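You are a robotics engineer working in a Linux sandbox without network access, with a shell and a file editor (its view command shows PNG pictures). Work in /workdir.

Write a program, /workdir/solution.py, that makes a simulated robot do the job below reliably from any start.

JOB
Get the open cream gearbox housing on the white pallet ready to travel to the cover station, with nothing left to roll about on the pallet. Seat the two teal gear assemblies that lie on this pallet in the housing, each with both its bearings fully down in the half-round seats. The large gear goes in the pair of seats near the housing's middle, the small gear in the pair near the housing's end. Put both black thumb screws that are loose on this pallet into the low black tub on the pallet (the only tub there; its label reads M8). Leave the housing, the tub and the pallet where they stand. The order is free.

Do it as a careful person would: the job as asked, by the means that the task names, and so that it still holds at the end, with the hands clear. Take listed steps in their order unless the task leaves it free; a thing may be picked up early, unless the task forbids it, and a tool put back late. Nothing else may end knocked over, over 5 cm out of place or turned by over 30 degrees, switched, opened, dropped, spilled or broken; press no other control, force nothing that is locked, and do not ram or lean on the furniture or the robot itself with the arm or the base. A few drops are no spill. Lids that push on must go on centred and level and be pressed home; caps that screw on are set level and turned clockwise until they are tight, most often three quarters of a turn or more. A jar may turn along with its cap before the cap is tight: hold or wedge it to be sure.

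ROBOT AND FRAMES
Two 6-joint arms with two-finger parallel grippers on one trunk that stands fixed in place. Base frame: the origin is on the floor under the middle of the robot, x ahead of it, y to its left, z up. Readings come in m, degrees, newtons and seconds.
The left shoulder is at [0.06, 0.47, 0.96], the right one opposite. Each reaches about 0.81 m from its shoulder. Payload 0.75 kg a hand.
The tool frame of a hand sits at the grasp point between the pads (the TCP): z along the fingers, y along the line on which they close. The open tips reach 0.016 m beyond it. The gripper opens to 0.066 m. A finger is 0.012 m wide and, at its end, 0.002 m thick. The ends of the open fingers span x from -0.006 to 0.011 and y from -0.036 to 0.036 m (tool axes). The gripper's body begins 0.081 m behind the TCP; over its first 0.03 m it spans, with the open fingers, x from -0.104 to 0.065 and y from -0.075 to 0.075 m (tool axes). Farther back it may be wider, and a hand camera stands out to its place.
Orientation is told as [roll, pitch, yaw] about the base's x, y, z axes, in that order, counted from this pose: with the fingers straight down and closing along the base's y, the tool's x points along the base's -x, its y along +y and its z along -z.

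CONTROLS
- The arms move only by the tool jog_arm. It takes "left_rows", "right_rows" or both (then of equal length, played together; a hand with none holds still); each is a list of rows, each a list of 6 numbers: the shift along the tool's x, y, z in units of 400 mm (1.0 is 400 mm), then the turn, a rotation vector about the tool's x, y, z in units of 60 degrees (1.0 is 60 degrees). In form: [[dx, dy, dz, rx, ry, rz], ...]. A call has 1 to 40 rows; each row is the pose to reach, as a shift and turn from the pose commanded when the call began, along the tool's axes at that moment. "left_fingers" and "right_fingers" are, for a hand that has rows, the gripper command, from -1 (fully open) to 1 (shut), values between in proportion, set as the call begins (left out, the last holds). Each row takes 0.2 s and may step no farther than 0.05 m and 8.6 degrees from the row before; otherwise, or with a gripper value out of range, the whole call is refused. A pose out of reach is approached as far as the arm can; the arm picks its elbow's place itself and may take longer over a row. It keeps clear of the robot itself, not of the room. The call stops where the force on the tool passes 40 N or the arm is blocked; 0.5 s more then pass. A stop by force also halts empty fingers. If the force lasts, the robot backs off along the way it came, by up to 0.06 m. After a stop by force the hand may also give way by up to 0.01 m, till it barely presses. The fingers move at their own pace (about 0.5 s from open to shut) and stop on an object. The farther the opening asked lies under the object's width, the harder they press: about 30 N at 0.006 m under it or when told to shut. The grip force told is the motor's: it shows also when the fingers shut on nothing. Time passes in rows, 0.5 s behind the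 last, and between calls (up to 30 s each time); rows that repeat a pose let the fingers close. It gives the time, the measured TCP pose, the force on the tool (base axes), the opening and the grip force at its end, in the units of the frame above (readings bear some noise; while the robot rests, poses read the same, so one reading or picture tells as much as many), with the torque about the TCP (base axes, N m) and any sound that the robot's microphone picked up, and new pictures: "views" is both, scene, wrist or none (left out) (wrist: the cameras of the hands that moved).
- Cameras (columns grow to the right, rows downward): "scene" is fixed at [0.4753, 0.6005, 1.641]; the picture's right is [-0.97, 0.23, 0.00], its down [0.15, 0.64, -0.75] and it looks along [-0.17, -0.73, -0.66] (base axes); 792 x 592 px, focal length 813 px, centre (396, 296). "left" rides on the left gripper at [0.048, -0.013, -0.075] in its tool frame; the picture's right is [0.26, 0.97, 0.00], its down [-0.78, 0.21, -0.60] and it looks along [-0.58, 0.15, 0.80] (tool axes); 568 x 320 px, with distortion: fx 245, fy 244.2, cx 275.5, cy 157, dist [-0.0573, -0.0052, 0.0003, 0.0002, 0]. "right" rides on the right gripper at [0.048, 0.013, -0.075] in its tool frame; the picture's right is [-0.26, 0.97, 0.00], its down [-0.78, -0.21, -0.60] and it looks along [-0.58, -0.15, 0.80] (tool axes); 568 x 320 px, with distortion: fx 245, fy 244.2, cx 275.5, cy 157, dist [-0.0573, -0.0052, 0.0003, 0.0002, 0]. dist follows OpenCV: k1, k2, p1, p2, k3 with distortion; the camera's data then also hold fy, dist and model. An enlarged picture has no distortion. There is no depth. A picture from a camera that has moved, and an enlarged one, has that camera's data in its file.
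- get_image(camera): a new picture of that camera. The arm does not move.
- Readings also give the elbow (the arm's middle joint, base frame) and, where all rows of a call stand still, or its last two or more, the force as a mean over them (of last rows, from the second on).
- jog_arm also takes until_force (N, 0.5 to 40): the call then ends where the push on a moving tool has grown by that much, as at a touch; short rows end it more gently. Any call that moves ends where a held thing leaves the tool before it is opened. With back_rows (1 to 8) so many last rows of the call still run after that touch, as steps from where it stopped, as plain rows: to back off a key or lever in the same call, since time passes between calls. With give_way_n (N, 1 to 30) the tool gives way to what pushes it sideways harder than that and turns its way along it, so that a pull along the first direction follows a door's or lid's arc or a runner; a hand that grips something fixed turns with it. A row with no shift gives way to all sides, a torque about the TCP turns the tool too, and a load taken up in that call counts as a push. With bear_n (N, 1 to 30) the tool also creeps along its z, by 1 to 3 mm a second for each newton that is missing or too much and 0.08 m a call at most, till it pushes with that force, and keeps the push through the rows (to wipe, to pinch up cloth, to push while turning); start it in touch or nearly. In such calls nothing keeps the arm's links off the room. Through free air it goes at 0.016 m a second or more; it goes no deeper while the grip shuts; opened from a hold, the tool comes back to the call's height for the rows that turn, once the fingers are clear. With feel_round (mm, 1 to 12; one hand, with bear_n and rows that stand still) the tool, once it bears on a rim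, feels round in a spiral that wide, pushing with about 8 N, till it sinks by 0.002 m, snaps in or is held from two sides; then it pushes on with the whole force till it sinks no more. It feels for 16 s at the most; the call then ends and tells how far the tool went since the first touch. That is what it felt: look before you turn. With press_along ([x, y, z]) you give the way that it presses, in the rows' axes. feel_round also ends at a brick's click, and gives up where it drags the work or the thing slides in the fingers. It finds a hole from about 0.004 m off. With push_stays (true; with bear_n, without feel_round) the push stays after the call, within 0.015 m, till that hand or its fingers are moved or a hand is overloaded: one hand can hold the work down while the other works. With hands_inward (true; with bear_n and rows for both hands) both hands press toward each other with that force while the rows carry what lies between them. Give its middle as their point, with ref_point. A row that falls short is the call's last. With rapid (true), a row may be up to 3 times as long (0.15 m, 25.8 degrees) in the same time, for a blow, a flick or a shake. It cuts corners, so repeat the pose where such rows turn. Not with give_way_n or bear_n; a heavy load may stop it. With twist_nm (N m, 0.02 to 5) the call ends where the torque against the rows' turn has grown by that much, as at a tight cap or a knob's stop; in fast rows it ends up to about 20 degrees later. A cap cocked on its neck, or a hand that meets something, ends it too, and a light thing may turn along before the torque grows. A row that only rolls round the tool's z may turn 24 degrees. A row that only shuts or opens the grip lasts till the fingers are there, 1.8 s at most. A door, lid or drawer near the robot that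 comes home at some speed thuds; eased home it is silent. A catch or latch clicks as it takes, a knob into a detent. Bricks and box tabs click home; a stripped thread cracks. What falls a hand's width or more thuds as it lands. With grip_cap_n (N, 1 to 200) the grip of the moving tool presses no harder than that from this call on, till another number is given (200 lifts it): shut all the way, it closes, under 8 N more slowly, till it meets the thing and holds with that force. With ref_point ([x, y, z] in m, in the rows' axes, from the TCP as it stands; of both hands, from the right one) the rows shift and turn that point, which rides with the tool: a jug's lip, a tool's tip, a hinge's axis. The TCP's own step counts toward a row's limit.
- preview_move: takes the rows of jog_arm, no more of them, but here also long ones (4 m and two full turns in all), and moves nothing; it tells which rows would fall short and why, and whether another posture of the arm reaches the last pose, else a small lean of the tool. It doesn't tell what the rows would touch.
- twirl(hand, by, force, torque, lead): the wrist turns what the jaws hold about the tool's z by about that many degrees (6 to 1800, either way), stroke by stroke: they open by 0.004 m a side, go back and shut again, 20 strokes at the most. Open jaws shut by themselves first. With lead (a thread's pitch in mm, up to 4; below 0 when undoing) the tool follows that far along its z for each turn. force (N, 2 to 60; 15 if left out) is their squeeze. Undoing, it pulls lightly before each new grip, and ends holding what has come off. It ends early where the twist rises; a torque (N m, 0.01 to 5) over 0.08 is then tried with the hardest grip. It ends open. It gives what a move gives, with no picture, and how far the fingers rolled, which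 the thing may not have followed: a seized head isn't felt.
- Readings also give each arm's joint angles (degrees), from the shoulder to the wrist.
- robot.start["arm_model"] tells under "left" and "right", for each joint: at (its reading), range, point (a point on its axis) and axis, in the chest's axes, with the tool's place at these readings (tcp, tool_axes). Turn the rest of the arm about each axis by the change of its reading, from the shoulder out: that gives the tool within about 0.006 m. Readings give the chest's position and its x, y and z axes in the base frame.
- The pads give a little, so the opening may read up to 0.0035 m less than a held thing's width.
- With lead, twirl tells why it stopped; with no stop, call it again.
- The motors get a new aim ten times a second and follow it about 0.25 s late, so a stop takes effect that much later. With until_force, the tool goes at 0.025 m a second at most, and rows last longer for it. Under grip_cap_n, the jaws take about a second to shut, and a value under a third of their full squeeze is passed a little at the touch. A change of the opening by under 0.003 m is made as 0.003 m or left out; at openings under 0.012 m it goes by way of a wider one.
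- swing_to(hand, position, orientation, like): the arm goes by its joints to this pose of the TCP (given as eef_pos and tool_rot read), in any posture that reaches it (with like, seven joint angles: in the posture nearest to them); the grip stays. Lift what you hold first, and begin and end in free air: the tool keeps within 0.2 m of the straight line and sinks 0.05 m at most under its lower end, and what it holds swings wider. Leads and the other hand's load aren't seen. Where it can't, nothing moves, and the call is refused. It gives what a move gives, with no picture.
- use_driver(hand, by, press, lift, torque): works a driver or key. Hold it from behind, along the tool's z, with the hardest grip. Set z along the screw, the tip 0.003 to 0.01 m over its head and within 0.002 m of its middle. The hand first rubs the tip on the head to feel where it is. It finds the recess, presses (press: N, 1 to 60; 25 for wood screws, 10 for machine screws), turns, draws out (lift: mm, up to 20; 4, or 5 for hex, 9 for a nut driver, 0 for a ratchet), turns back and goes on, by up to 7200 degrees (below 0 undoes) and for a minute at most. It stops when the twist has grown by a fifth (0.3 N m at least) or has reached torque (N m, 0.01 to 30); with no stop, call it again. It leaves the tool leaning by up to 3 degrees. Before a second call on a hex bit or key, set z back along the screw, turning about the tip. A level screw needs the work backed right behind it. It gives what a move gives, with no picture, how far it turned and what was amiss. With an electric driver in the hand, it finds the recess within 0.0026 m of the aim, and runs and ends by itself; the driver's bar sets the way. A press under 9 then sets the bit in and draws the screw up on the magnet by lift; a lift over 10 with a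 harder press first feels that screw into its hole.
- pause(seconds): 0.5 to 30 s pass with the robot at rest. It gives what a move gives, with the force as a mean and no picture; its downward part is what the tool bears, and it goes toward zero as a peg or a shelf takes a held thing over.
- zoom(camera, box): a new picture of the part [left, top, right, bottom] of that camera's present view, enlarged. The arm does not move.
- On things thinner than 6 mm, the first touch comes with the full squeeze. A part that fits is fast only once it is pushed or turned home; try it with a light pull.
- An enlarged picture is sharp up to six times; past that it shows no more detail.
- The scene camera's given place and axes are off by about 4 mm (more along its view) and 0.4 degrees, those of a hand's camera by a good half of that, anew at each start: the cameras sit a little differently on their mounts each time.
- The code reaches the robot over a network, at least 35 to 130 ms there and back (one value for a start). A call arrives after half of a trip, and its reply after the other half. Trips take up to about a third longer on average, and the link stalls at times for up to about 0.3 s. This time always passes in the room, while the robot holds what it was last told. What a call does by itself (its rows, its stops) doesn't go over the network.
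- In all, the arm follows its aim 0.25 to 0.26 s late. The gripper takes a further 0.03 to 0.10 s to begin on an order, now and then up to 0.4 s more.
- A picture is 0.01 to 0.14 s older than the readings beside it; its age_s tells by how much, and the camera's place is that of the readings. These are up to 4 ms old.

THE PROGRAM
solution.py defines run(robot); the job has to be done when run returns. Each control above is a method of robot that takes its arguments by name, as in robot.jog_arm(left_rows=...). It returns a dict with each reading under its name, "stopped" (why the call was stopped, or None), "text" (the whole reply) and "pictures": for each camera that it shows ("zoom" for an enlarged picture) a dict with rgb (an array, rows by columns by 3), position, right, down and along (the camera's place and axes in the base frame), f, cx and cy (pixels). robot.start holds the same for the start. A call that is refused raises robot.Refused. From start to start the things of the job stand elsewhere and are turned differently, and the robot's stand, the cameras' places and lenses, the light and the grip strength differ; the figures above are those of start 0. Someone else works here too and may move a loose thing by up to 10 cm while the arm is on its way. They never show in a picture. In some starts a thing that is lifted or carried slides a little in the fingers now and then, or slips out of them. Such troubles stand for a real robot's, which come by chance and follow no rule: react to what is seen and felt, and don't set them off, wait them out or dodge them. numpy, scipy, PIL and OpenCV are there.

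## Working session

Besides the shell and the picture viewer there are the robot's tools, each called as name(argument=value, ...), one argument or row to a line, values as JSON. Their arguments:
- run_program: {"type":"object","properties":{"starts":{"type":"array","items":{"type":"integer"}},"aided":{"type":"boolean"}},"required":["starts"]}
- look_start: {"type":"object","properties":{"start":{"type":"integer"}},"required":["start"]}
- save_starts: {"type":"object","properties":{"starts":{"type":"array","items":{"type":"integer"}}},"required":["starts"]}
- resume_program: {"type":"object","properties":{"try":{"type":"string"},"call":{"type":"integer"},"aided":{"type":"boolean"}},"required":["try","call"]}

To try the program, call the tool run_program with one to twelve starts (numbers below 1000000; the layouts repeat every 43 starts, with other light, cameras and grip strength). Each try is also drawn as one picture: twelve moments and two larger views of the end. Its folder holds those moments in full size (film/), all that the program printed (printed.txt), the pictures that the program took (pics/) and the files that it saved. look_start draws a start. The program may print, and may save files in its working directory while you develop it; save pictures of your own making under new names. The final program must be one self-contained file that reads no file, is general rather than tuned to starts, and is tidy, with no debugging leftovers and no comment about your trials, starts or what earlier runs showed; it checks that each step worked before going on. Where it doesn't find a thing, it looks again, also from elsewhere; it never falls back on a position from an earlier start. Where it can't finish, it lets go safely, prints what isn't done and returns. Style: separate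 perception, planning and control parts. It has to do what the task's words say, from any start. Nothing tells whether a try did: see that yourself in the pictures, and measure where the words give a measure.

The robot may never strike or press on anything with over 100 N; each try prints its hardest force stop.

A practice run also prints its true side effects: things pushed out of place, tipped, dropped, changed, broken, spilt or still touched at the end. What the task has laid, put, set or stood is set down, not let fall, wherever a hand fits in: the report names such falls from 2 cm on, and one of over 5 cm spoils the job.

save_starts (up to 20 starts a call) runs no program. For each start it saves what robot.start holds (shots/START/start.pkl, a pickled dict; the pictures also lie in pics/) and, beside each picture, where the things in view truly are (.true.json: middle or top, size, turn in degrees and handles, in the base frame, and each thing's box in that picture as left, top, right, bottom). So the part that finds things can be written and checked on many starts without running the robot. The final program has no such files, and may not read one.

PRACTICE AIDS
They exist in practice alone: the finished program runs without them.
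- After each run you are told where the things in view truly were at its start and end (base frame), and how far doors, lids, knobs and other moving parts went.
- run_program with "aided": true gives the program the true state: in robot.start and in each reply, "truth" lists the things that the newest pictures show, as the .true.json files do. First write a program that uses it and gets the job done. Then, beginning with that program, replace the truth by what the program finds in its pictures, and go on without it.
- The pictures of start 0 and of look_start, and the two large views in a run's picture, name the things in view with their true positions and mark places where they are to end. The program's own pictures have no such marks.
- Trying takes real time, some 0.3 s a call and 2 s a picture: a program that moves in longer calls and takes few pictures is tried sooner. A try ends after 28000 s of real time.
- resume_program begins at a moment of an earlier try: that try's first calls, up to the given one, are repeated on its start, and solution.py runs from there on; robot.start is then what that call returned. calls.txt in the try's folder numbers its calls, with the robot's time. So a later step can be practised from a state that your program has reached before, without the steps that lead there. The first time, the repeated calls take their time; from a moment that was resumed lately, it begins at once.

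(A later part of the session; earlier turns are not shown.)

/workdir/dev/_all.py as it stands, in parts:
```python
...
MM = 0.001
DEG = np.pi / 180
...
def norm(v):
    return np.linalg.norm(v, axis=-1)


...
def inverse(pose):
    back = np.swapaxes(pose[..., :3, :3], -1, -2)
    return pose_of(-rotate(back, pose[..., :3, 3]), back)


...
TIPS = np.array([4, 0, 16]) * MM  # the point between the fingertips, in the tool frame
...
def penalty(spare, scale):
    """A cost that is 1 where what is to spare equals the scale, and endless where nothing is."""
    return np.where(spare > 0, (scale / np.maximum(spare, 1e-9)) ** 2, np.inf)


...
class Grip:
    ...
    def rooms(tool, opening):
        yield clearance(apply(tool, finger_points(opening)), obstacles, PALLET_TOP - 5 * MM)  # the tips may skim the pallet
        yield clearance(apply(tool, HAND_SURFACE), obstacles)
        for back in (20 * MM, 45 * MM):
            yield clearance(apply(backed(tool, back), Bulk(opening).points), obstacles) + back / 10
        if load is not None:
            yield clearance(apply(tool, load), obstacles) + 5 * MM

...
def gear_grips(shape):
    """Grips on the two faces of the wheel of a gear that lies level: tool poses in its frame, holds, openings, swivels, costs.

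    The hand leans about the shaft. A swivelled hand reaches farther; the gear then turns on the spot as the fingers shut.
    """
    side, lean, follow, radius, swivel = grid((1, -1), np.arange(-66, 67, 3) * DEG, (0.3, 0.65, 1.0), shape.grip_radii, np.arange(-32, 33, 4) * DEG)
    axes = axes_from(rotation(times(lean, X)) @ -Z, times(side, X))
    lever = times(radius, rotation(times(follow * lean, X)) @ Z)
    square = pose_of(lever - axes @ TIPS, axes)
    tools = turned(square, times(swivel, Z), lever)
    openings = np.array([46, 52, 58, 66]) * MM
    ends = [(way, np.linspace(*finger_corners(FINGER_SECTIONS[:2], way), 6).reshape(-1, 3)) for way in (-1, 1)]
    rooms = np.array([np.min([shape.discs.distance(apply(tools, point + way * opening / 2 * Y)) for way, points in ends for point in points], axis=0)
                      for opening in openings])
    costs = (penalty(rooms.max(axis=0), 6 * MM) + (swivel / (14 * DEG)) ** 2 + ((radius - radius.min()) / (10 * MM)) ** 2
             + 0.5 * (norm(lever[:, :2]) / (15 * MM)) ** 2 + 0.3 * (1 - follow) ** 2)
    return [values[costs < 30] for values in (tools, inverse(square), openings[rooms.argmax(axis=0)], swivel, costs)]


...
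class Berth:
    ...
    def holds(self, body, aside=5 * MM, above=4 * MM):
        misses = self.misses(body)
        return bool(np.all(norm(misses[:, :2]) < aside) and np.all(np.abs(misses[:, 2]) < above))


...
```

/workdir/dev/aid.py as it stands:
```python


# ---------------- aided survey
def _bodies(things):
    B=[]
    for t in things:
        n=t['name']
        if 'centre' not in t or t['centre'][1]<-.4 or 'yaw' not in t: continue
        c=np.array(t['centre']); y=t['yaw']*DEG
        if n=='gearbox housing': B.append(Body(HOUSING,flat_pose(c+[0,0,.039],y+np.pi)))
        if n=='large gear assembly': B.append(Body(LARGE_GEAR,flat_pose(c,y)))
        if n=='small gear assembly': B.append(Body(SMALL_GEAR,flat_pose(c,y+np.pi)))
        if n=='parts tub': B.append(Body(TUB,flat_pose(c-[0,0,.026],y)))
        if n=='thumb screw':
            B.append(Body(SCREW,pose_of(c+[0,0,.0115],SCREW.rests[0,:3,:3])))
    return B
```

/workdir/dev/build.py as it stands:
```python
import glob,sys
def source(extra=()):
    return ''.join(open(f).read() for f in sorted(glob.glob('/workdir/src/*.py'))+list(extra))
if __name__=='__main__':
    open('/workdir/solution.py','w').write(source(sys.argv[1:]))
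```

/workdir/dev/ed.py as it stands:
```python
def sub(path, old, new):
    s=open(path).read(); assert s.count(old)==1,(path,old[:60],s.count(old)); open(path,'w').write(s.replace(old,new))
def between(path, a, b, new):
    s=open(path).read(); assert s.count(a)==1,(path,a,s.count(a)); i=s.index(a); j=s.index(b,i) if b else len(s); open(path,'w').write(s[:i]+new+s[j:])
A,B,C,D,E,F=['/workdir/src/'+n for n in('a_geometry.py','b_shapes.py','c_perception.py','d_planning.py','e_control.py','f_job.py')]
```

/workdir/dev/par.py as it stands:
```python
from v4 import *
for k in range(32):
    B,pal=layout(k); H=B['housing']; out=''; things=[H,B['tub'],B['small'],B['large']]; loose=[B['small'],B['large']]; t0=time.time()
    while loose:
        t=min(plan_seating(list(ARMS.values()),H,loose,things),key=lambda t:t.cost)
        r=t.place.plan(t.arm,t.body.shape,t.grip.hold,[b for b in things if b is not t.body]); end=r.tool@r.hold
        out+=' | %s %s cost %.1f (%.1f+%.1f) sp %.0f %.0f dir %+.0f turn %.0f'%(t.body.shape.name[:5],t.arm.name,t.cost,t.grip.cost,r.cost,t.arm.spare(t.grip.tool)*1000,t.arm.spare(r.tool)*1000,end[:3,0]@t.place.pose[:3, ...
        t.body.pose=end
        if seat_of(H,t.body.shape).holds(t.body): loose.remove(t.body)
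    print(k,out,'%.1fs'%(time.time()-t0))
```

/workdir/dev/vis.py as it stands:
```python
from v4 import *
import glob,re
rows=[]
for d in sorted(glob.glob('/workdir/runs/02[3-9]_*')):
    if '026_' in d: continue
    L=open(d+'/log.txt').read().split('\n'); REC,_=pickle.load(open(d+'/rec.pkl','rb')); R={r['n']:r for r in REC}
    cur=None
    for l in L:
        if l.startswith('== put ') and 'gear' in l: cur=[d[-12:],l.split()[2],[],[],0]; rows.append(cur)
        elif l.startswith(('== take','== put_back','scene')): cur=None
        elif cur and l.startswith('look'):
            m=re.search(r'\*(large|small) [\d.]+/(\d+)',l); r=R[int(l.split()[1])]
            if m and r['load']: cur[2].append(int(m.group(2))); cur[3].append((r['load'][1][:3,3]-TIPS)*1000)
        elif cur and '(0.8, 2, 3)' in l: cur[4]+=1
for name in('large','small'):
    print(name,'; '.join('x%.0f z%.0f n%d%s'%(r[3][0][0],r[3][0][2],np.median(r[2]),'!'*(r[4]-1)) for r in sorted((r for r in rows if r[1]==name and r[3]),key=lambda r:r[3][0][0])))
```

```bash
cd /workdir/dev && cp -r ../src /tmp/src_029 && python vis.py; sed -n 255,330p ../src/b_shapes.py
```

```text
large x-30 z26 n62!!!; x-23 z27 n136; x-22 z19 n109; x-22 z20 n131; x-22 z20 n117; x-21 z21 n117; x-20 z17 n149; x-19 z21 n163; x-18 z18 n144; x-18 z16 n131; x-18 z18 n148!; x-18 z19 n155; x-17 z21 n134; x-17 z19 n135; x-17 z18 n158; x-17 z20 n151; x-16 z19 n161; x-16 z19 n114!; x-16 z18 n155; x-16 z19 n159; x-16 z21 n137; x-16 z18 n155; x-15 z16 n131!; x-15 z17 n124; x-15 z20 n157; x-15 z19 n149; x-15 z19 n137; x-15 z19 n145; x-15 z18 n152; x-15 z19 n148; x-14 z19 n151; x-14 z20 n155; x-14 z22 n136; x-13 z17 n139; x-13 z21 n130; x-13 z17 n163; x-10 z20 n154; x-9 z20 n169; x-9 z23 n190; x-8 z21 n158; x-7 z25 n188; x-7 z21 n149; x-6 z23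 n178; x-5 z22 n144; x-2 z23 n186; x11 z25 n192; x17 z17 n208; x18 z19 n209
small x-4 z19 n165; x-4 z19 n200; x-3 z17 n169; x-2 z19 n170; x-2 z16 n144; x-2 z17 n157!; x-1 z17 n169; x-1 z18 n195; x-1 z17 n157; x-1 z16 n177!; x-1 z17 n175; x-1 z17 n199; x-1 z17 n195; x-1 z16 n183; x-1 z17 n177; x-0 z18 n190; x-0 z17 n161; x-0 z16 n164; x-0 z16 n169; x-0 z17 n166; x-0 z15 n144; x0 z18 n189; x0 z17 n179; x0 z18 n165; x0 z19 n167; x0 z16 n161; x0 z17 n175; x0 z18 n177; x0 z16 n156; x0 z18 n189; x0 z14 n179; x0 z16 n205; x1 z16 n162; x1 z17 n147; x1 z17 n191; x1 z17 n176; x1 z18 n160; x1 z17 n190!; x1 z17 n164; x2 z17 n185; x2 z16 n196!; x2 z15 n166!!!; x4 z15 n171; x4 z17 n167; x4 z14 n174
    """Origin in the middle of the wheel; the long end of the shaft points along x."""
    least_share, least_count = 0.52, 70
    span = 44 * MM  # from the middle to the middle of a bearing
    odd_spread = 15  # how far in height, mm, it may be from the odd resting pose it is found in

    def __init__(self, name, mass, wheel_radius, wheel_width, hub_radius, short_end, grip_radii):
        discs = [(-wheel_width / 2, wheel_width / 2, wheel_radius, 0, "teal"), (-51, -37, 23.5, 1, "metal"), (37, 51, 23.5, 1, "metal")]
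        shaft = [(-37, 37, hub_radius, 0, "dark"), (-short_end, -51, 6.85, 0.5, "dark"), (51, 88.5, 6.85, 0.5, "dark")]
        super().__init__(name, discs + shaft, wheel_width, 2.5)
        self.mass, self.discs = mass, Spindle(name, discs, wheel_width, 2.5)
        self.grip_radii = np.array(grip_radii) * MM  # how far from the axis the fingertips may take the wheel
        self.rests = lying(wheel_radius * MM, range(0, 360, 8))
        self.odd_rests = np.vstack([lying(height * MM, range(0, 360, 8), pitch) for pitch in (-16, 0, 16)
                                    for height in (wheel_radius, 85, 78 + wheel_radius)])

    def edges(self, eye):
        """The outline, and the rims of the bearings' black seals, which lie a little deeper than their faces."""
        parts = [super().edges(eye)]
        for x, way in ((-51, -1), (-37, 1), (37, -1), (51, 1)):
            sight = unit(eye - x * MM * X)
            if way * sight[0] > 0.2:
                parts.append(arc_edge((x * X + 0.9 * sight * (0, 1, 1) / abs(sight[0])) * MM, Y, Z, 19.6 * MM, 2 * np.pi, -1, self.step))
        return Edges.join(parts)


class Screw(Spindle):
    """Origin in the middle of the knob; x points away from the shank."""
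    least_share, least_count = 0.7, 40
    span, mass, odd_spread = 14 * MM, 0.0, 1.5
    length, middle, ends = 34 * MM, -11.5 * MM * X, np.outer((-28.5, 5.5), MM * X)
    rests = lying(28.5 * MM, [0], -90)
    odd_rests = np.vstack([lying(9 * MM, range(0, 360, 20), -5), lying(5.5 * MM, [0], 90)])

    def __init__(self):
        super().__init__("thumb screw", [(-5.5, 5.5, 9, 0.7, "dark"), (-11.5, -5.5, 5.5, 0, None), (-28.5, -11.5, 3, 0.5, "metal")], 18, 1.5)


PALLET, HOUSING, TUB, SCREW = Pallet(), Housing(), Tub(), Screw()
LARGE_GEAR, SMALL_GEAR = Gear("large gear", 0.3, 46, 24, 14.1, 66, (23, 28, 33)), Gear("small gear", 0.17, 24, 27, 12, 59, (16.5,))
GEARS = LARGE_GEAR, SMALL_GEAR


class Convex:
    """A convex solid given by its corners."""

    def __init__(self, corners):
        self.corners = np.asarray(corners, float)
        self.planes = ConvexHull(self.corners).equations
        self.radius = norm(self.corners).max()

    def distance(self, points):
        return (points @ self.planes[:, :3].T + self.planes[:, 3]).max(axis=-1)


class Body:
    """A shape at a pose."""

    def __init__(self, shape, pose):
        self.shape, self.pose = shape, pose

    @property
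    def position(self):
        return self.pose[:3, 3]

    def distance(self, points):
        return self.shape.distance((points - self.position) @ self.pose[:3, :3])

    def nudge(self, change):
        self.pose = changed(self.pose, change)


FULL_GAP = 66 * MM
TIPS = np.array([4, 0, 16]) * MM  # the point between the fingertips, in the tool frame
# Sections of a finger in the tool frame, mm: z, least and greatest x, inner and outer y from the jaw.
FINGER_SECTIONS = [(16, -0.9, 8.9, 0.1, 2.3), (-24, -14.9, 17.2, 4.0, 19.4), (-36, -20, 20, 5, 24),
                   (-50, -27, 29, 6, 27), (-75, -28, 27, 6.5, 27)]
```

```bash
cd /workdir/dev && cat > /tmp/e.py <<'EOF'
import sys; sys.path.insert(0,'/workdir/dev')
from ed import *
sub(D,'''    costs = (penalty(rooms.max(axis=0), 6 * MM) + (swivel / (14 * DEG)) ** 2 + ((radius - radius.min()) / (10 * MM)) ** 2
             + 0.5 * (norm(lever[:, :2]) / (15 * MM)) ** 2 + 0.3 * (1 - follow) ** 2)
    return [values[costs < 30] for values in (tools, inverse(square), openings[rooms.argmax(axis=0)], swivel, costs)]''',
'''    holds = inverse(square)
    hidden = np.maximum(TIPS[0] - holds[:, 0, 3] - 17 * MM, 0)  # this far behind the fingers, the camera loses the bearings
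    costs = (penalty(rooms.max(axis=0), 6 * MM) + (swivel / (14 * DEG)) ** 2 + ((radius - radius.min()) / (10 * MM)) ** 2
             + 0.5 * (norm(lever[:, :2]) / (15 * MM)) ** 2 + 0.3 * (1 - follow) ** 2 + (hidden / (4 * MM)) ** 2)
    return [values[costs < 30] for values in (tools, holds, openings[rooms.argmax(axis=0)], swivel, costs)]''')
EOF
python /tmp/e.py && cd .. && python dev/build.py dev/log.py dev/aid.py && cd dev && sed -i "s/turn %.0f'%(/hx %.0f hz %.0f'%(/; s/np.degrees(np.arccos(np.clip(end\[:3,0\]@t.body.pose\[:3,0\],-1,1))))/(t.grip.hold[0,3]-TIPS[0])*1000,(t.grip.hold[2,3]-TIPS[2])*1000)/" par.py && python par.py > /tmp/par_after.txt; cat /tmp/par_after.txt; cat v4.py | head -50
```

```text
0  | small left cost 3.7 (0.6+1.4) sp 119 41 dir +1 hx 0 hz 16 | large left cost 1.6 (1.3+0.3) sp 45 66 dir +1 hx -15 hz 18 2.1s
1  | small left cost 3.7 (0.6+1.4) sp 119 41 dir +1 hx 0 hz 16 | large left cost 1.6 (1.3+0.3) sp 45 66 dir +1 hx -15 hz 18 1.7s
2  | small left cost 21.7 (1.7+10.1) sp 54 22 dir +1 hx 3 hz 16 | large left cost 9.9 (8.2+1.7) sp 41 35 dir +1 hx -12 hz 31 0.9s
3  | small left cost 9.3 (1.2+5.2) sp 92 29 dir +1 hx 0 hz 16 | large left cost 2.9 (2.3+0.6) sp 39 50 dir +1 hx -15 hz 17 1.0s
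4  | small left cost 3.7 (0.6+1.4) sp 119 41 dir +1 hx 0 hz 16 | large left cost 1.6 (1.3+0.3) sp 45 66 dir +1 hx -15 hz 18 1.7s
5  | small left cost 3.7 (0.6+1.5) sp 119 40 dir +1 hx 0 hz 16 | large left cost 1.6 (1.3+0.3) sp 44 65 dir +1 hx -15 hz 18 1.6s
6  | small left cost 4.7 (0.7+1.4) sp 103 43 dir +1 hx 0 hz 16 | large left cost 2.6 (2.3+0.3) sp 39 71 dir +1 hx -15 hz 17 0.9s
7  | small left cost 3.7 (0.6+1.5) sp 119 40 dir +1 hx 0 hz 16 | large left cost 1.6 (1.3+0.3) sp 44 65 dir +1 hx -15 hz 18 1.5s
8  | small left cost 3.7 (0.6+1.5) sp 119 40 dir +1 hx 0 hz 16 | large left cost 1.6 (1.3+0.3) sp 44 65 dir +1 hx -15 hz 18 1.6s
9  | small left cost 3.7 (0.6+1.4) sp 119 41 dir +1 hx 0 hz 16 | large left cost 1.6 (1.3+0.3) sp 45 66 dir +1 hx -15 hz 18 1.8s
10  | large left cost 8.1 (1.3+4.7) sp 44 37 dir +1 hx -15 hz 18 | small left cost 2.1 (1.1+0.9) sp 98 49 dir +1 hx -0 hz 16 2.3s
11  | large left cost 7.6 (1.3+4.4) sp 44 32 dir +1 hx -15 hz 18 | small left cost 1.9 (1.1+0.8) sp 98 55 dir +1 hx -0 hz 16 1.4s
12  | small left cost 2.7 (0.6+0.9) sp 157 49 dir +1 hx 0 hz 17 | large left cost 1.2 (0.9+0.3) sp 45 69 dir +1 hx -5 hz 22 0.9s
13  | small left cost 3.0 (0.6+1.0) sp 137 47 dir +1 hx 0 hz 16 | large left cost 1.4 (1.0+0.3) sp 43 66 dir +1 hx -6 hz 22 1.0s
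14  | small left cost 3.7 (0.6+1.4) sp 119 41 dir +1 hx 0 hz 16 | large left cost 1.6 (1.3+0.3) sp 45 66 dir +1 hx -15 hz 18 1.7s
15  | small left cost 3.3 (0.6+0.7) sp 131 50 dir +1 hx 0 hz 16 | large left cost 2.0 (1.8+0.2) sp 41 99 dir +1 hx -13 hz 19 0.9s
16  | small left cost 3.7 (0.6+1.4) sp 119 41 dir +1 hx 0 hz 16 | large left cost 1.6 (1.3+0.3) sp 45 66 dir +1 hx -15 hz 18 1.7s
17  | small left cost 4.7 (0.7+1.4) sp 103 43 dir +1 hx 0 hz 16 | large left cost 2.6 (2.3+0.3) sp 39 71 dir +1 hx -15 hz 17 0.9s
18  | small left cost 2.4 (0.6+0.7) sp 157 52 dir +1 hx 0 hz 17 | large left cost 1.2 (0.9+0.3) sp 45 79 dir +1 hx -5 hz 22 1.0s
19  | small left cost 3.7 (0.6+1.5) sp 119 40 dir +1 hx 0 hz 16 | large left cost 1.6 (1.3+0.3) sp 44 65 dir +1 hx -15 hz 18 1.7s
20  | small left cost 4.7 (0.7+1.4) sp 103 43 dir +1 hx 0 hz 16 | large left cost 2.6 (2.3+0.3) sp 39 71 dir +1 hx -15 hz 17 0.9s
21  | small left cost 5.1 (0.7+1.4) sp 103 42 dir +1 hx 0 hz 16 | large left cost 3.0 (2.7+0.3) sp 39 71 dir +1 hx -15 hz 17 0.9s
22  | small left cost 3.7 (0.6+1.5) sp 119 40 dir +1 hx 0 hz 16 | large left cost 1.6 (1.3+0.3) sp 44 65 dir +1 hx -15 hz 18 1.7s
23  | small left cost 3.7 (0.6+1.5) sp 119 40 dir +1 hx 0 hz 16 | large left cost 1.6 (1.3+0.3) sp 44 65 dir +1 hx -15 hz 18 1.7s
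24  | small left cost 3.7 (0.6+1.4) sp 119 41 dir +1 hx 0 hz 16 | large left cost 1.6 (1.3+0.3) sp 45 66 dir +1 hx -15 hz 18 1.7s
25  | small left cost 4.7 (0.7+1.4) sp 103 43 dir +1 hx 0 hz 16 | large left cost 2.6 (2.3+0.3) sp 39 71 dir +1 hx -15 hz 17 0.9s
26  | small left cost 3.4 (0.6+0.7) sp 131 50 dir +1 hx 0 hz 16 | large left cost 2.1 (1.9+0.2) sp 41 99 dir +1 hx -13 hz 19 0.9s
27  | small left cost 3.7 (0.6+1.5) sp 119 40 dir +1 hx 0 hz 16 | large left cost 1.6 (1.3+0.3) sp 44 65 dir +1 hx -15 hz 18 1.6s
28  | small left cost 4.7 (0.7+1.4) sp 103 43 dir +1 hx 0 hz 16 | large left cost 2.6 (2.3+0.3) sp 39 71 dir +1 hx -15 hz 17 0.9s
29  | small left cost 3.0 (0.6+1.0) sp 137 47 dir +1 hx 0 hz 16 | large left cost 1.4 (1.0+0.3) sp 43 66 dir +1 hx -6 hz 22 1.0s
30  | small left cost 4.3 (0.7+1.1) sp 103 46 dir +1 hx 0 hz 16 | large left cost 2.6 (2.3+0.3) sp 39 80 dir +1 hx -15 hz 17 1.0s
31  | small left cost 3.7 (0.6+1.4) sp 119 41 dir +1 hx 0 hz 16 | large left cost 1.6 (1.3+0.3) sp 45 66 dir +1 hx -15 hz 18 1.7s
from lib import *
from tab import truth
rng=np.random.default_rng(1); res=[]
def layout(k):
    B=bodies_from_truth(truth(k))
    return B,('small' in B) and Body(PALLET,pose_of(B['small'].position*(1,1,0)+[.05,-.135,.92]))
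def cases(ks,n):
  for k in ks:
    B,pal=layout(k); others=[v for kk,v in B.items() if kk!='screws']
    if len(others)<4 or not B['screws']: continue
    m=0
    while m<n:
        s0=B['screws'][rng.integers(len(B['screws']))].position; a=rng.uniform(0,6.3)
        p=s0*(1,1,0)+rng.uniform(.03,.11)*np.array([np.cos(a),np.sin(a),0])
        b=Body(SCREW,shifted(lying(9*MM,[rng.uniform(0,360)])[0],p)); pts=apply(b.pose,SCREW.surface)
        room=min(o.distance(pts).min() for o in others)
        if PALLET.beyond(apply(inverse(pal.pose),pts)).max()>0 or room<0: continue
        m+=1; yield k,b,others,room,B,pal
if __name__=='__main__':
  t0=time.time()
  for k,b,others,room,B,pal in cases(range(0,32),6):
    c=[]
    for obs in (others,[B['housing'],B['tub']]+[Body(g,seat_of(B['housing'],g).pose) for g in GEARS]):
        T=[Transfer(a,b,Floor(B['tub']),obs) for a in ARMS.values()]; gs=[plan_grip(a,b,obs) for a in ARMS.values()]
        c+=[min([g.cost for g in gs if g]+[99]),min([t.cost for t in T]+[99])]
    res.append((room*1000,*c))
    if min(c[1],c[3])>30: print(k,'room %.0f'%(room*1000),'pos',b.position[:2]*1000,'rel H',apply(inverse(B['housing'].pose),b.position)[:2]*1000,'axis %.0f'%(yaw_of(b.pose)/DEG),np.round(c))
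  res=np.array(res); print(time.time()-t0,len(res))
  for lo,hi in((0,5),(5,10),(10,20),(20,30),(30,45),(45,200)):
    r=res[(res[:,0]>=lo)&(res[:,0]<hi)]; print(lo,hi,np.sort(np.minimum(r[:,1],r[:,3])).round())
```

run_program(
  starts=[131,217,260,303],
)

```text
start 131: the program ran to its end; ended at 393 s after 176 calls; force stops 1, the hardest at 40 N; side effects: thumb screw was let fall 4 cm into its place; picture: runs/030_start131/film.png
truly, at the start (base frame, m): small gear assembly middle [0.523, 0.127, 0.944], turned 180.0 degrees; near housing's input seat top [0.495, -0.093, 0.974], turned 180.0 degrees; large gear assembly middle [0.673, 0.102, 0.966], turned 180.0 degrees; near housing's output seat top [0.495, -0.027, 0.974], turned 180.0 degrees; thumb screw middle [0.427, 0.107, 0.937], turned 134.0 degrees; parts tub middle [0.677, -0.064, 0.946], turned 100.0 degrees; thumb screw middle [0.392, -0.149, 0.937], turned 13.0 degrees; gearbox housing middle [0.495, -0.041, 0.959], turned 180.0 degrees; track roller middle [0.41, 0.154, 0.88], turned to 0.0 degrees (shut 0.0, open 360.0); track roller middle [0.41, -0.165, 0.88], turned to 0.0 degrees (shut 0.0, open 360.0); track roller middle [0.41, 0.199, 0.88], turned to 0.0 degrees (shut 0.0, open 360.0); track roller middle [0.41, -0.21, 0.88], turned to 0.0 degrees (shut 0.0, open 360.0); input shaft middle [0.527, 0.127, 0.944], turned to -0.0 degrees (shut 0.0, open 360.0); track roller middle [0.41, 0.245, 0.88], turned to 0.0 degrees (shut 0.0, open 360.0); track roller middle [0.41, -0.256, 0.88], turned to 0.0 degrees (shut 0.0, open 360.0); track roller middle [0.41, -0.301, 0.88], turned to 0.0 degrees (shut 0.0, open 360.0)
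truly, at the end (base frame, m): small gear assembly middle [0.495, -0.095, 0.998], turned -180.0 degrees; near housing's input seat top [0.494, -0.095, 0.974], turned -180.0 degrees; large gear assembly middle [0.493, -0.029, 0.998], turned -180.0 degrees; near housing's output seat top [0.494, -0.029, 0.974], turned -180.0 degrees; thumb screw middle [0.692, -0.038, 0.931], turned -80.0 degrees; parts tub middle [0.677, -0.066, 0.946], turned 100.0 degrees; thumb screw middle [0.662, -0.097, 0.941], turned -143.0 degrees; track roller middle [0.41, -0.574, 0.88], turned to -0.0 degrees (shut 0.0, open 360.0); track roller middle [0.41, -0.529, 0.88], turned to 0.0 degrees (shut 0.0, open 360.0); track roller middle [0.41, -0.483, 0.88], turned to 0.0 degrees (shut 0.0, open 360.0); gearbox cover middle [0.514, -0.719, 1.029], turned 180.0 degrees; track roller middle [0.41, -0.438, 0.88], turned to 0.0 degrees (shut 0.0, open 360.0); gearbox housing middle [0.514, -0.719, 0.959], turned 180.0 degrees; track roller middle [0.41, -0.392, 0.88], turned to 0.0 degrees (shut 0.0, open 360.0); track roller middle [0.41, -0.347, 0.88], turned to 0.0 degrees (shut 0.0, open 360.0); track roller middle [0.41, -0.301, 0.88], turned to 0.0 degrees (shut 0.0, open 360.0)
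truly, parts that move: track roller turns from 0 (shut) to 360 (open) degrees: 0 at the start, -7.4 to 0.1 on the way, -7.4 at the end; track roller turns from 0 (shut) to 360 (open) degrees: 0 at the start, 0 to 0 on the way, 0 at the end; track roller turns from 0 (shut) to 360 (open) degrees: 0 at the start, 0 to 0 on the way, 0 at the end; track roller turns from 0 (shut) to 360 (open) degrees: 0 at the start, 0 to 0 on the way, 0 at the end; input shaft turns from 0 (shut) to 360 (open) degrees: -0 at the start, -12 to 30.9 on the way, 30.9 at the end; track roller turns from 0 (shut) to 360 (open) degrees: 0 at the start, 0 to 0 on the way, 0 at the end; track roller turns from 0 (shut) to 360 (open) degrees: 0 at the start, 0 to 0 on the way, 0 at the end; track roller turns from 0 (shut) to 360 (open) degrees: 0 at the start, 0 to 0 on the way, 0 at the end
Setback: the thumb screw is not where it was.
Both gears are seated, and both screws are in the tub.

start 217: the program ran to its end; ended at 781 s after 296 calls; force stops 1, the hardest at 40 N; side effects: none; picture: runs/030_start217/film.png
truly, at the start (base frame, m): small gear assembly middle [0.523, 0.128, 0.944], turned 180.0 degrees; near housing's input seat top [0.495, -0.093, 0.974], turned 180.0 degrees; large gear assembly middle [0.673, 0.103, 0.966], turned 180.0 degrees; near housing's output seat top [0.495, -0.027, 0.974], turned 180.0 degrees; thumb screw middle [0.427, 0.107, 0.937], turned 134.0 degrees; parts tub middle [0.677, -0.064, 0.946], turned 100.0 degrees; thumb screw middle [0.392, -0.149, 0.937], turned 13.0 degrees; gearbox housing middle [0.495, -0.04, 0.959], turned 180.0 degrees; track roller middle [0.41, 0.154, 0.88], turned to 0.0 degrees (shut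 0.0, open 360.0); track roller middle [0.41, 0.2, 0.88], turned to 0.0 degrees (shut 0.0, open 360.0); track roller middle [0.41, -0.21, 0.88], turned to 0.0 degrees (shut 0.0, open 360.0); input shaft middle [0.527, 0.128, 0.944], turned to -0.0 degrees (shut 0.0, open 360.0); track roller middle [0.41, 0.245, 0.88], turned to 0.0 degrees (shut 0.0, open 360.0); track roller middle [0.41, -0.255, 0.88], turned to 0.0 degrees (shut 0.0, open 360.0); track roller middle [0.41, -0.301, 0.88], turned to 0.0 degrees (shut 0.0, open 360.0); workpiece pallet middle [0.573, -0.007, 0.907], turned 180.0 degrees
truly, at the end (base frame, m): small gear assembly middle [0.488, -0.097, 0.998], turned -180.0 degrees; large gear assembly middle [0.489, -0.03, 0.998], turned -180.0 degrees; thumb screw middle [0.691, -0.071, 0.933], turned 136.0 degrees; parts tub middle [0.677, -0.066, 0.946], turned 100.0 degrees; thumb screw middle [0.392, -0.151, 0.937], turned 13.0 degrees; track roller middle [0.41, -0.574, 0.88], turned to -0.0 degrees (shut 0.0, open 360.0); track roller middle [0.41, -0.528, 0.88], turned to 0.0 degrees (shut 0.0, open 360.0); track roller middle [0.41, -0.483, 0.88], turned to 0.0 degrees (shut 0.0, open 360.0); gearbox cover middle [0.514, -0.718, 1.029], turned -180.0 degrees; track roller middle [0.41, -0.437, 0.88], turned to 0.0 degrees (shut 0.0, open 360.0); gearbox housing middle [0.514, -0.718, 0.959], turned 180.0 degrees; track roller middle [0.41, -0.392, 0.88], turned to 0.0 degrees (shut 0.0, open 360.0); track roller middle [0.41, -0.346, 0.88], turned to 0.0 degrees (shut 0.0, open 360.0); track roller middle [0.41, -0.301, 0.88], turned to 0.0 degrees (shut 0.0, open 360.0); workpiece pallet middle [0.573, -0.728, 0.907], turned 180.0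 degrees
truly, parts that move: track roller turns from 0 (shut) to 360 (open) degrees: 0 at the start, -13.2 to 1 on the way, -8.1 at the end; track roller turns from 0 (shut) to 360 (open) degrees: 0 at the start, 0 to 0 on the way, 0 at the end; track roller turns from 0 (shut) to 360 (open) degrees: 0 at the start, 0 to 0 on the way, 0 at the end; input shaft turns from 0 (shut) to 360 (open) degrees: -0 at the start, -25.7 to 21.2 on the way, 21.2 at the end; track roller turns from 0 (shut) to 360 (open) degrees: 0 at the start, 0 to 0 on the way, 0 at the end; track roller turns from 0 (shut) to 360 (open) degrees: 0 at the start, 0 to 0 on the way, 0 at the end; track roller turns from 0 (shut) to 360 (open) degrees: 0 at the start, 0 to 0 on the way, 0 at the end; track roller turns from 0 (shut) to 360 (open) degrees: 0 at the start, 0 to 0 on the way, 0 at the end
Setback: the thumb screw is not where it was.
Setback: the thumb screw is not where it was.
Setback: the thumb screw is not where it was.
Setback: there is no room to set the small gear down.
Not done: a thumb screw is not in the tub.

start 260: the program ran to its end; ended at 442 s after 200 calls; force stops 0; side effects: none; picture: runs/030_start260/film.png
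truly, at the start (base frame, m): small gear assembly middle [0.523, 0.127, 0.944], turned 180.0 degrees; near housing's input seat top [0.495, -0.093, 0.974], turned 180.0 degrees; large gear assembly middle [0.673, 0.102, 0.966], turned 180.0 degrees; near housing's output seat top [0.495, -0.027, 0.974], turned 180.0 degrees; thumb screw middle [0.427, 0.107, 0.937], turned 134.0 degrees; parts tub middle [0.677, -0.064, 0.946], turned 100.0 degrees; thumb screw middle [0.392, -0.149, 0.937], turned 13.0 degrees; gearbox housing middle [0.495, -0.041, 0.959], turned 180.0 degrees; track roller middle [0.41, 0.154, 0.88], turned to 0.0 degrees (shut 0.0, open 360.0); track roller middle [0.41, -0.165, 0.88], turned to 0.0 degrees (shut 0.0, open 360.0); track roller middle [0.41, 0.199, 0.88], turned to 0.0 degrees (shut 0.0, open 360.0); track roller middle [0.41, -0.21, 0.88], turned to 0.0 degrees (shut 0.0, open 360.0); input shaft middle [0.527, 0.127, 0.944], turned to -0.0 degrees (shut 0.0, open 360.0); track roller middle [0.41, 0.245, 0.88], turned to 0.0 degrees (shut 0.0, open 360.0); track roller middle [0.41, -0.256, 0.88], turned to 0.0 degrees (shut 0.0, open 360.0); track roller middle [0.41, -0.301, 0.88], turned to 0.0 degrees (shut 0.0, open 360.0)
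truly, at the end (base frame, m): small gear assembly middle [0.495, -0.116, 0.998], turned -178.0 degrees; near housing's input seat top [0.494, -0.116, 0.974], turned -178.0 degrees; large gear assembly middle [0.494, -0.05, 0.998], turned -178.0 degrees; near housing's output seat top [0.492, -0.05, 0.974], turned -178.0 degrees; thumb screw middle [0.694, -0.082, 0.933], turned 141.0 degrees; parts tub middle [0.677, -0.088, 0.946], turned 100.0 degrees; thumb screw middle [0.66, -0.15, 0.931], turned 136.0 degrees; track roller middle [0.41, -0.574, 0.88], turned to -0.0 degrees (shut 0.0, open 360.0); track roller middle [0.41, -0.529, 0.88], turned to 0.0 degrees (shut 0.0, open 360.0); track roller middle [0.41, -0.483, 0.88], turned to 0.0 degrees (shut 0.0, open 360.0); gearbox cover middle [0.514, -0.719, 1.029], turned 180.0 degrees; track roller middle [0.41, -0.438, 0.88], turned to 0.0 degrees (shut 0.0, open 360.0); gearbox housing middle [0.514, -0.719, 0.959], turned 180.0 degrees; track roller middle [0.41, -0.392, 0.88], turned to 0.0 degrees (shut 0.0, open 360.0); track roller middle [0.41, -0.347, 0.88], turned to 0.0 degrees (shut 0.0, open 360.0); track roller middle [0.41, -0.301, 0.88], turned to 0.0 degrees (shut 0.0, open 360.0)
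truly, parts that move: track roller turns from 0 (shut) to 360 (open) degrees: 0 at the start, -54.2 to 0 on the way, -54.2 at the end; track roller turns from 0 (shut) to 360 (open) degrees: 0 at the start, -45.7 to 0 on the way, -41.3 at the end; track roller turns from 0 (shut) to 360 (open) degrees: 0 at the start, 0 to 0 on the way, 0 at the end; track roller turns from 0 (shut) to 360 (open) degrees: 0 at the start, 0 to 0 on the way, 0 at the end; input shaft turns from 0 (shut) to 360 (open) degrees: -0 at the start, -53.8 to -0 on the way, -4.4 at the end; track roller turns from 0 (shut) to 360 (open) degrees: 0 at the start, 0 to 0 on the way, 0 at the end; track roller turns from 0 (shut) to 360 (open) degrees: 0 at the start, 0 to 0 on the way, 0 at the end; track roller turns from 0 (shut) to 360 (open) degrees: 0 at the start, 0 to 0 on the way, 0 at the end
Setback: the large gear is not where it was.
Both gears are seated, and both screws are in the tub.

start 303: the program ran to its end; ended at 895 s after 293 calls; force stops 0; side effects: gearset small on the floor; thumb screw was let fall 3 cm into its place; picture: runs/030_start303/film.png
truly, at the start (base frame, m): small gear assembly middle [0.523, 0.128, 0.944], turned 180.0 degrees; near housing's input seat top [0.495, -0.093, 0.974], turned 180.0 degrees; large gear assembly middle [0.673, 0.103, 0.966], turned 180.0 degrees; near housing's output seat top [0.495, -0.027, 0.974], turned 180.0 degrees; thumb screw middle [0.427, 0.107, 0.937], turned 134.0 degrees; parts tub middle [0.677, -0.064, 0.946], turned 100.0 degrees; thumb screw middle [0.392, -0.149, 0.937], turned 13.0 degrees; gearbox housing middle [0.495, -0.04, 0.959], turned 180.0 degrees; track roller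 middle [0.41, 0.154, 0.88], turned to 0.0 degrees (shut 0.0, open 360.0); track roller middle [0.41, 0.2, 0.88], turned to 0.0 degrees (shut 0.0, open 360.0); track roller middle [0.41, -0.21, 0.88], turned to 0.0 degrees (shut 0.0, open 360.0); track roller middle [0.41, 0.245, 0.88], turned to 0.0 degrees (shut 0.0, open 360.0); input shaft middle [0.527, 0.128, 0.944], turned to -0.0 degrees (shut 0.0, open 360.0); track roller middle [0.41, -0.255, 0.88], turned to 0.0 degrees (shut 0.0, open 360.0); track roller middle [0.41, -0.301, 0.88], turned to 0.0 degrees (shut 0.0, open 360.0); workpiece pallet middle [0.573, -0.007, 0.907], turned 180.0 degrees
truly, at the end (base frame, m): small gear assembly middle [0.261, -0.025, 0.058], turned 159.0 degrees; near housing's input seat top [0.493, -0.094, 0.974], turned -180.0 degrees; large gear assembly middle [0.494, -0.028, 0.998], turned 180.0 degrees; thumb screw middle [0.663, -0.099, 0.941], turned 132.0 degrees; parts tub middle [0.677, -0.065, 0.946], turned 100.0 degrees; thumb screw middle [0.697, -0.085, 0.931], turned -110.0 degrees; track roller middle [0.41, -0.574, 0.88], turned to -0.0 degrees (shut 0.0, open 360.0); track roller middle [0.41, -0.528, 0.88], turned to 0.0 degrees (shut 0.0, open 360.0); track roller middle [0.41, -0.483, 0.88], turned to 0.0 degrees (shut 0.0, open 360.0); gearbox cover middle [0.514, -0.718, 1.029], turned -180.0 degrees; track roller middle [0.41, -0.437, 0.88], turned to 0.0 degrees (shut 0.0, open 360.0); gearbox housing middle [0.514, -0.718, 0.959], turned 180.0 degrees; track roller middle [0.41, -0.392, 0.88], turned to 0.0 degrees (shut 0.0, open 360.0); track roller middle [0.41, -0.346, 0.88], turned to 0.0 degrees (shut 0.0, open 360.0); track roller middle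 [0.41, -0.301, 0.88], turned to 0.0 degrees (shut 0.0, open 360.0); workpiece pallet middle [0.573, -0.728, 0.907], turned 180.0 degrees
truly, parts that move: track roller turns from 0 (shut) to 360 (open) degrees: 0 at the start, -4 to 0 on the way, -4 at the end; track roller turns from 0 (shut) to 360 (open) degrees: 0 at the start, 0 to 0 on the way, 0 at the end; track roller turns from 0 (shut) to 360 (open) degrees: 0 at the start, 0 to 0 on the way, 0 at the end; track roller turns from 0 (shut) to 360 (open) degrees: 0 at the start, 0 to 0 on the way, 0 at the end; input shaft turns from 0 (shut) to 360 (open) degrees: -0 at the start, -2.2 to -0 on the way, -2.2 at the end; track roller turns from 0 (shut) to 360 (open) degrees: 0 at the start, 0 to 0 on the way, 0 at the end; track roller turns from 0 (shut) to 360 (open) degrees: 0 at the start, 0 to 0 on the way, 0 at the end; track roller turns from 0 (shut) to 360 (open) degrees: 0 at the start, 0 to 0 on the way, 0 at the end
Setback: there is no room to set the small gear down.
Setback: the small gear has slipped out of the fingers.
Not done: a small gear was not found.
```

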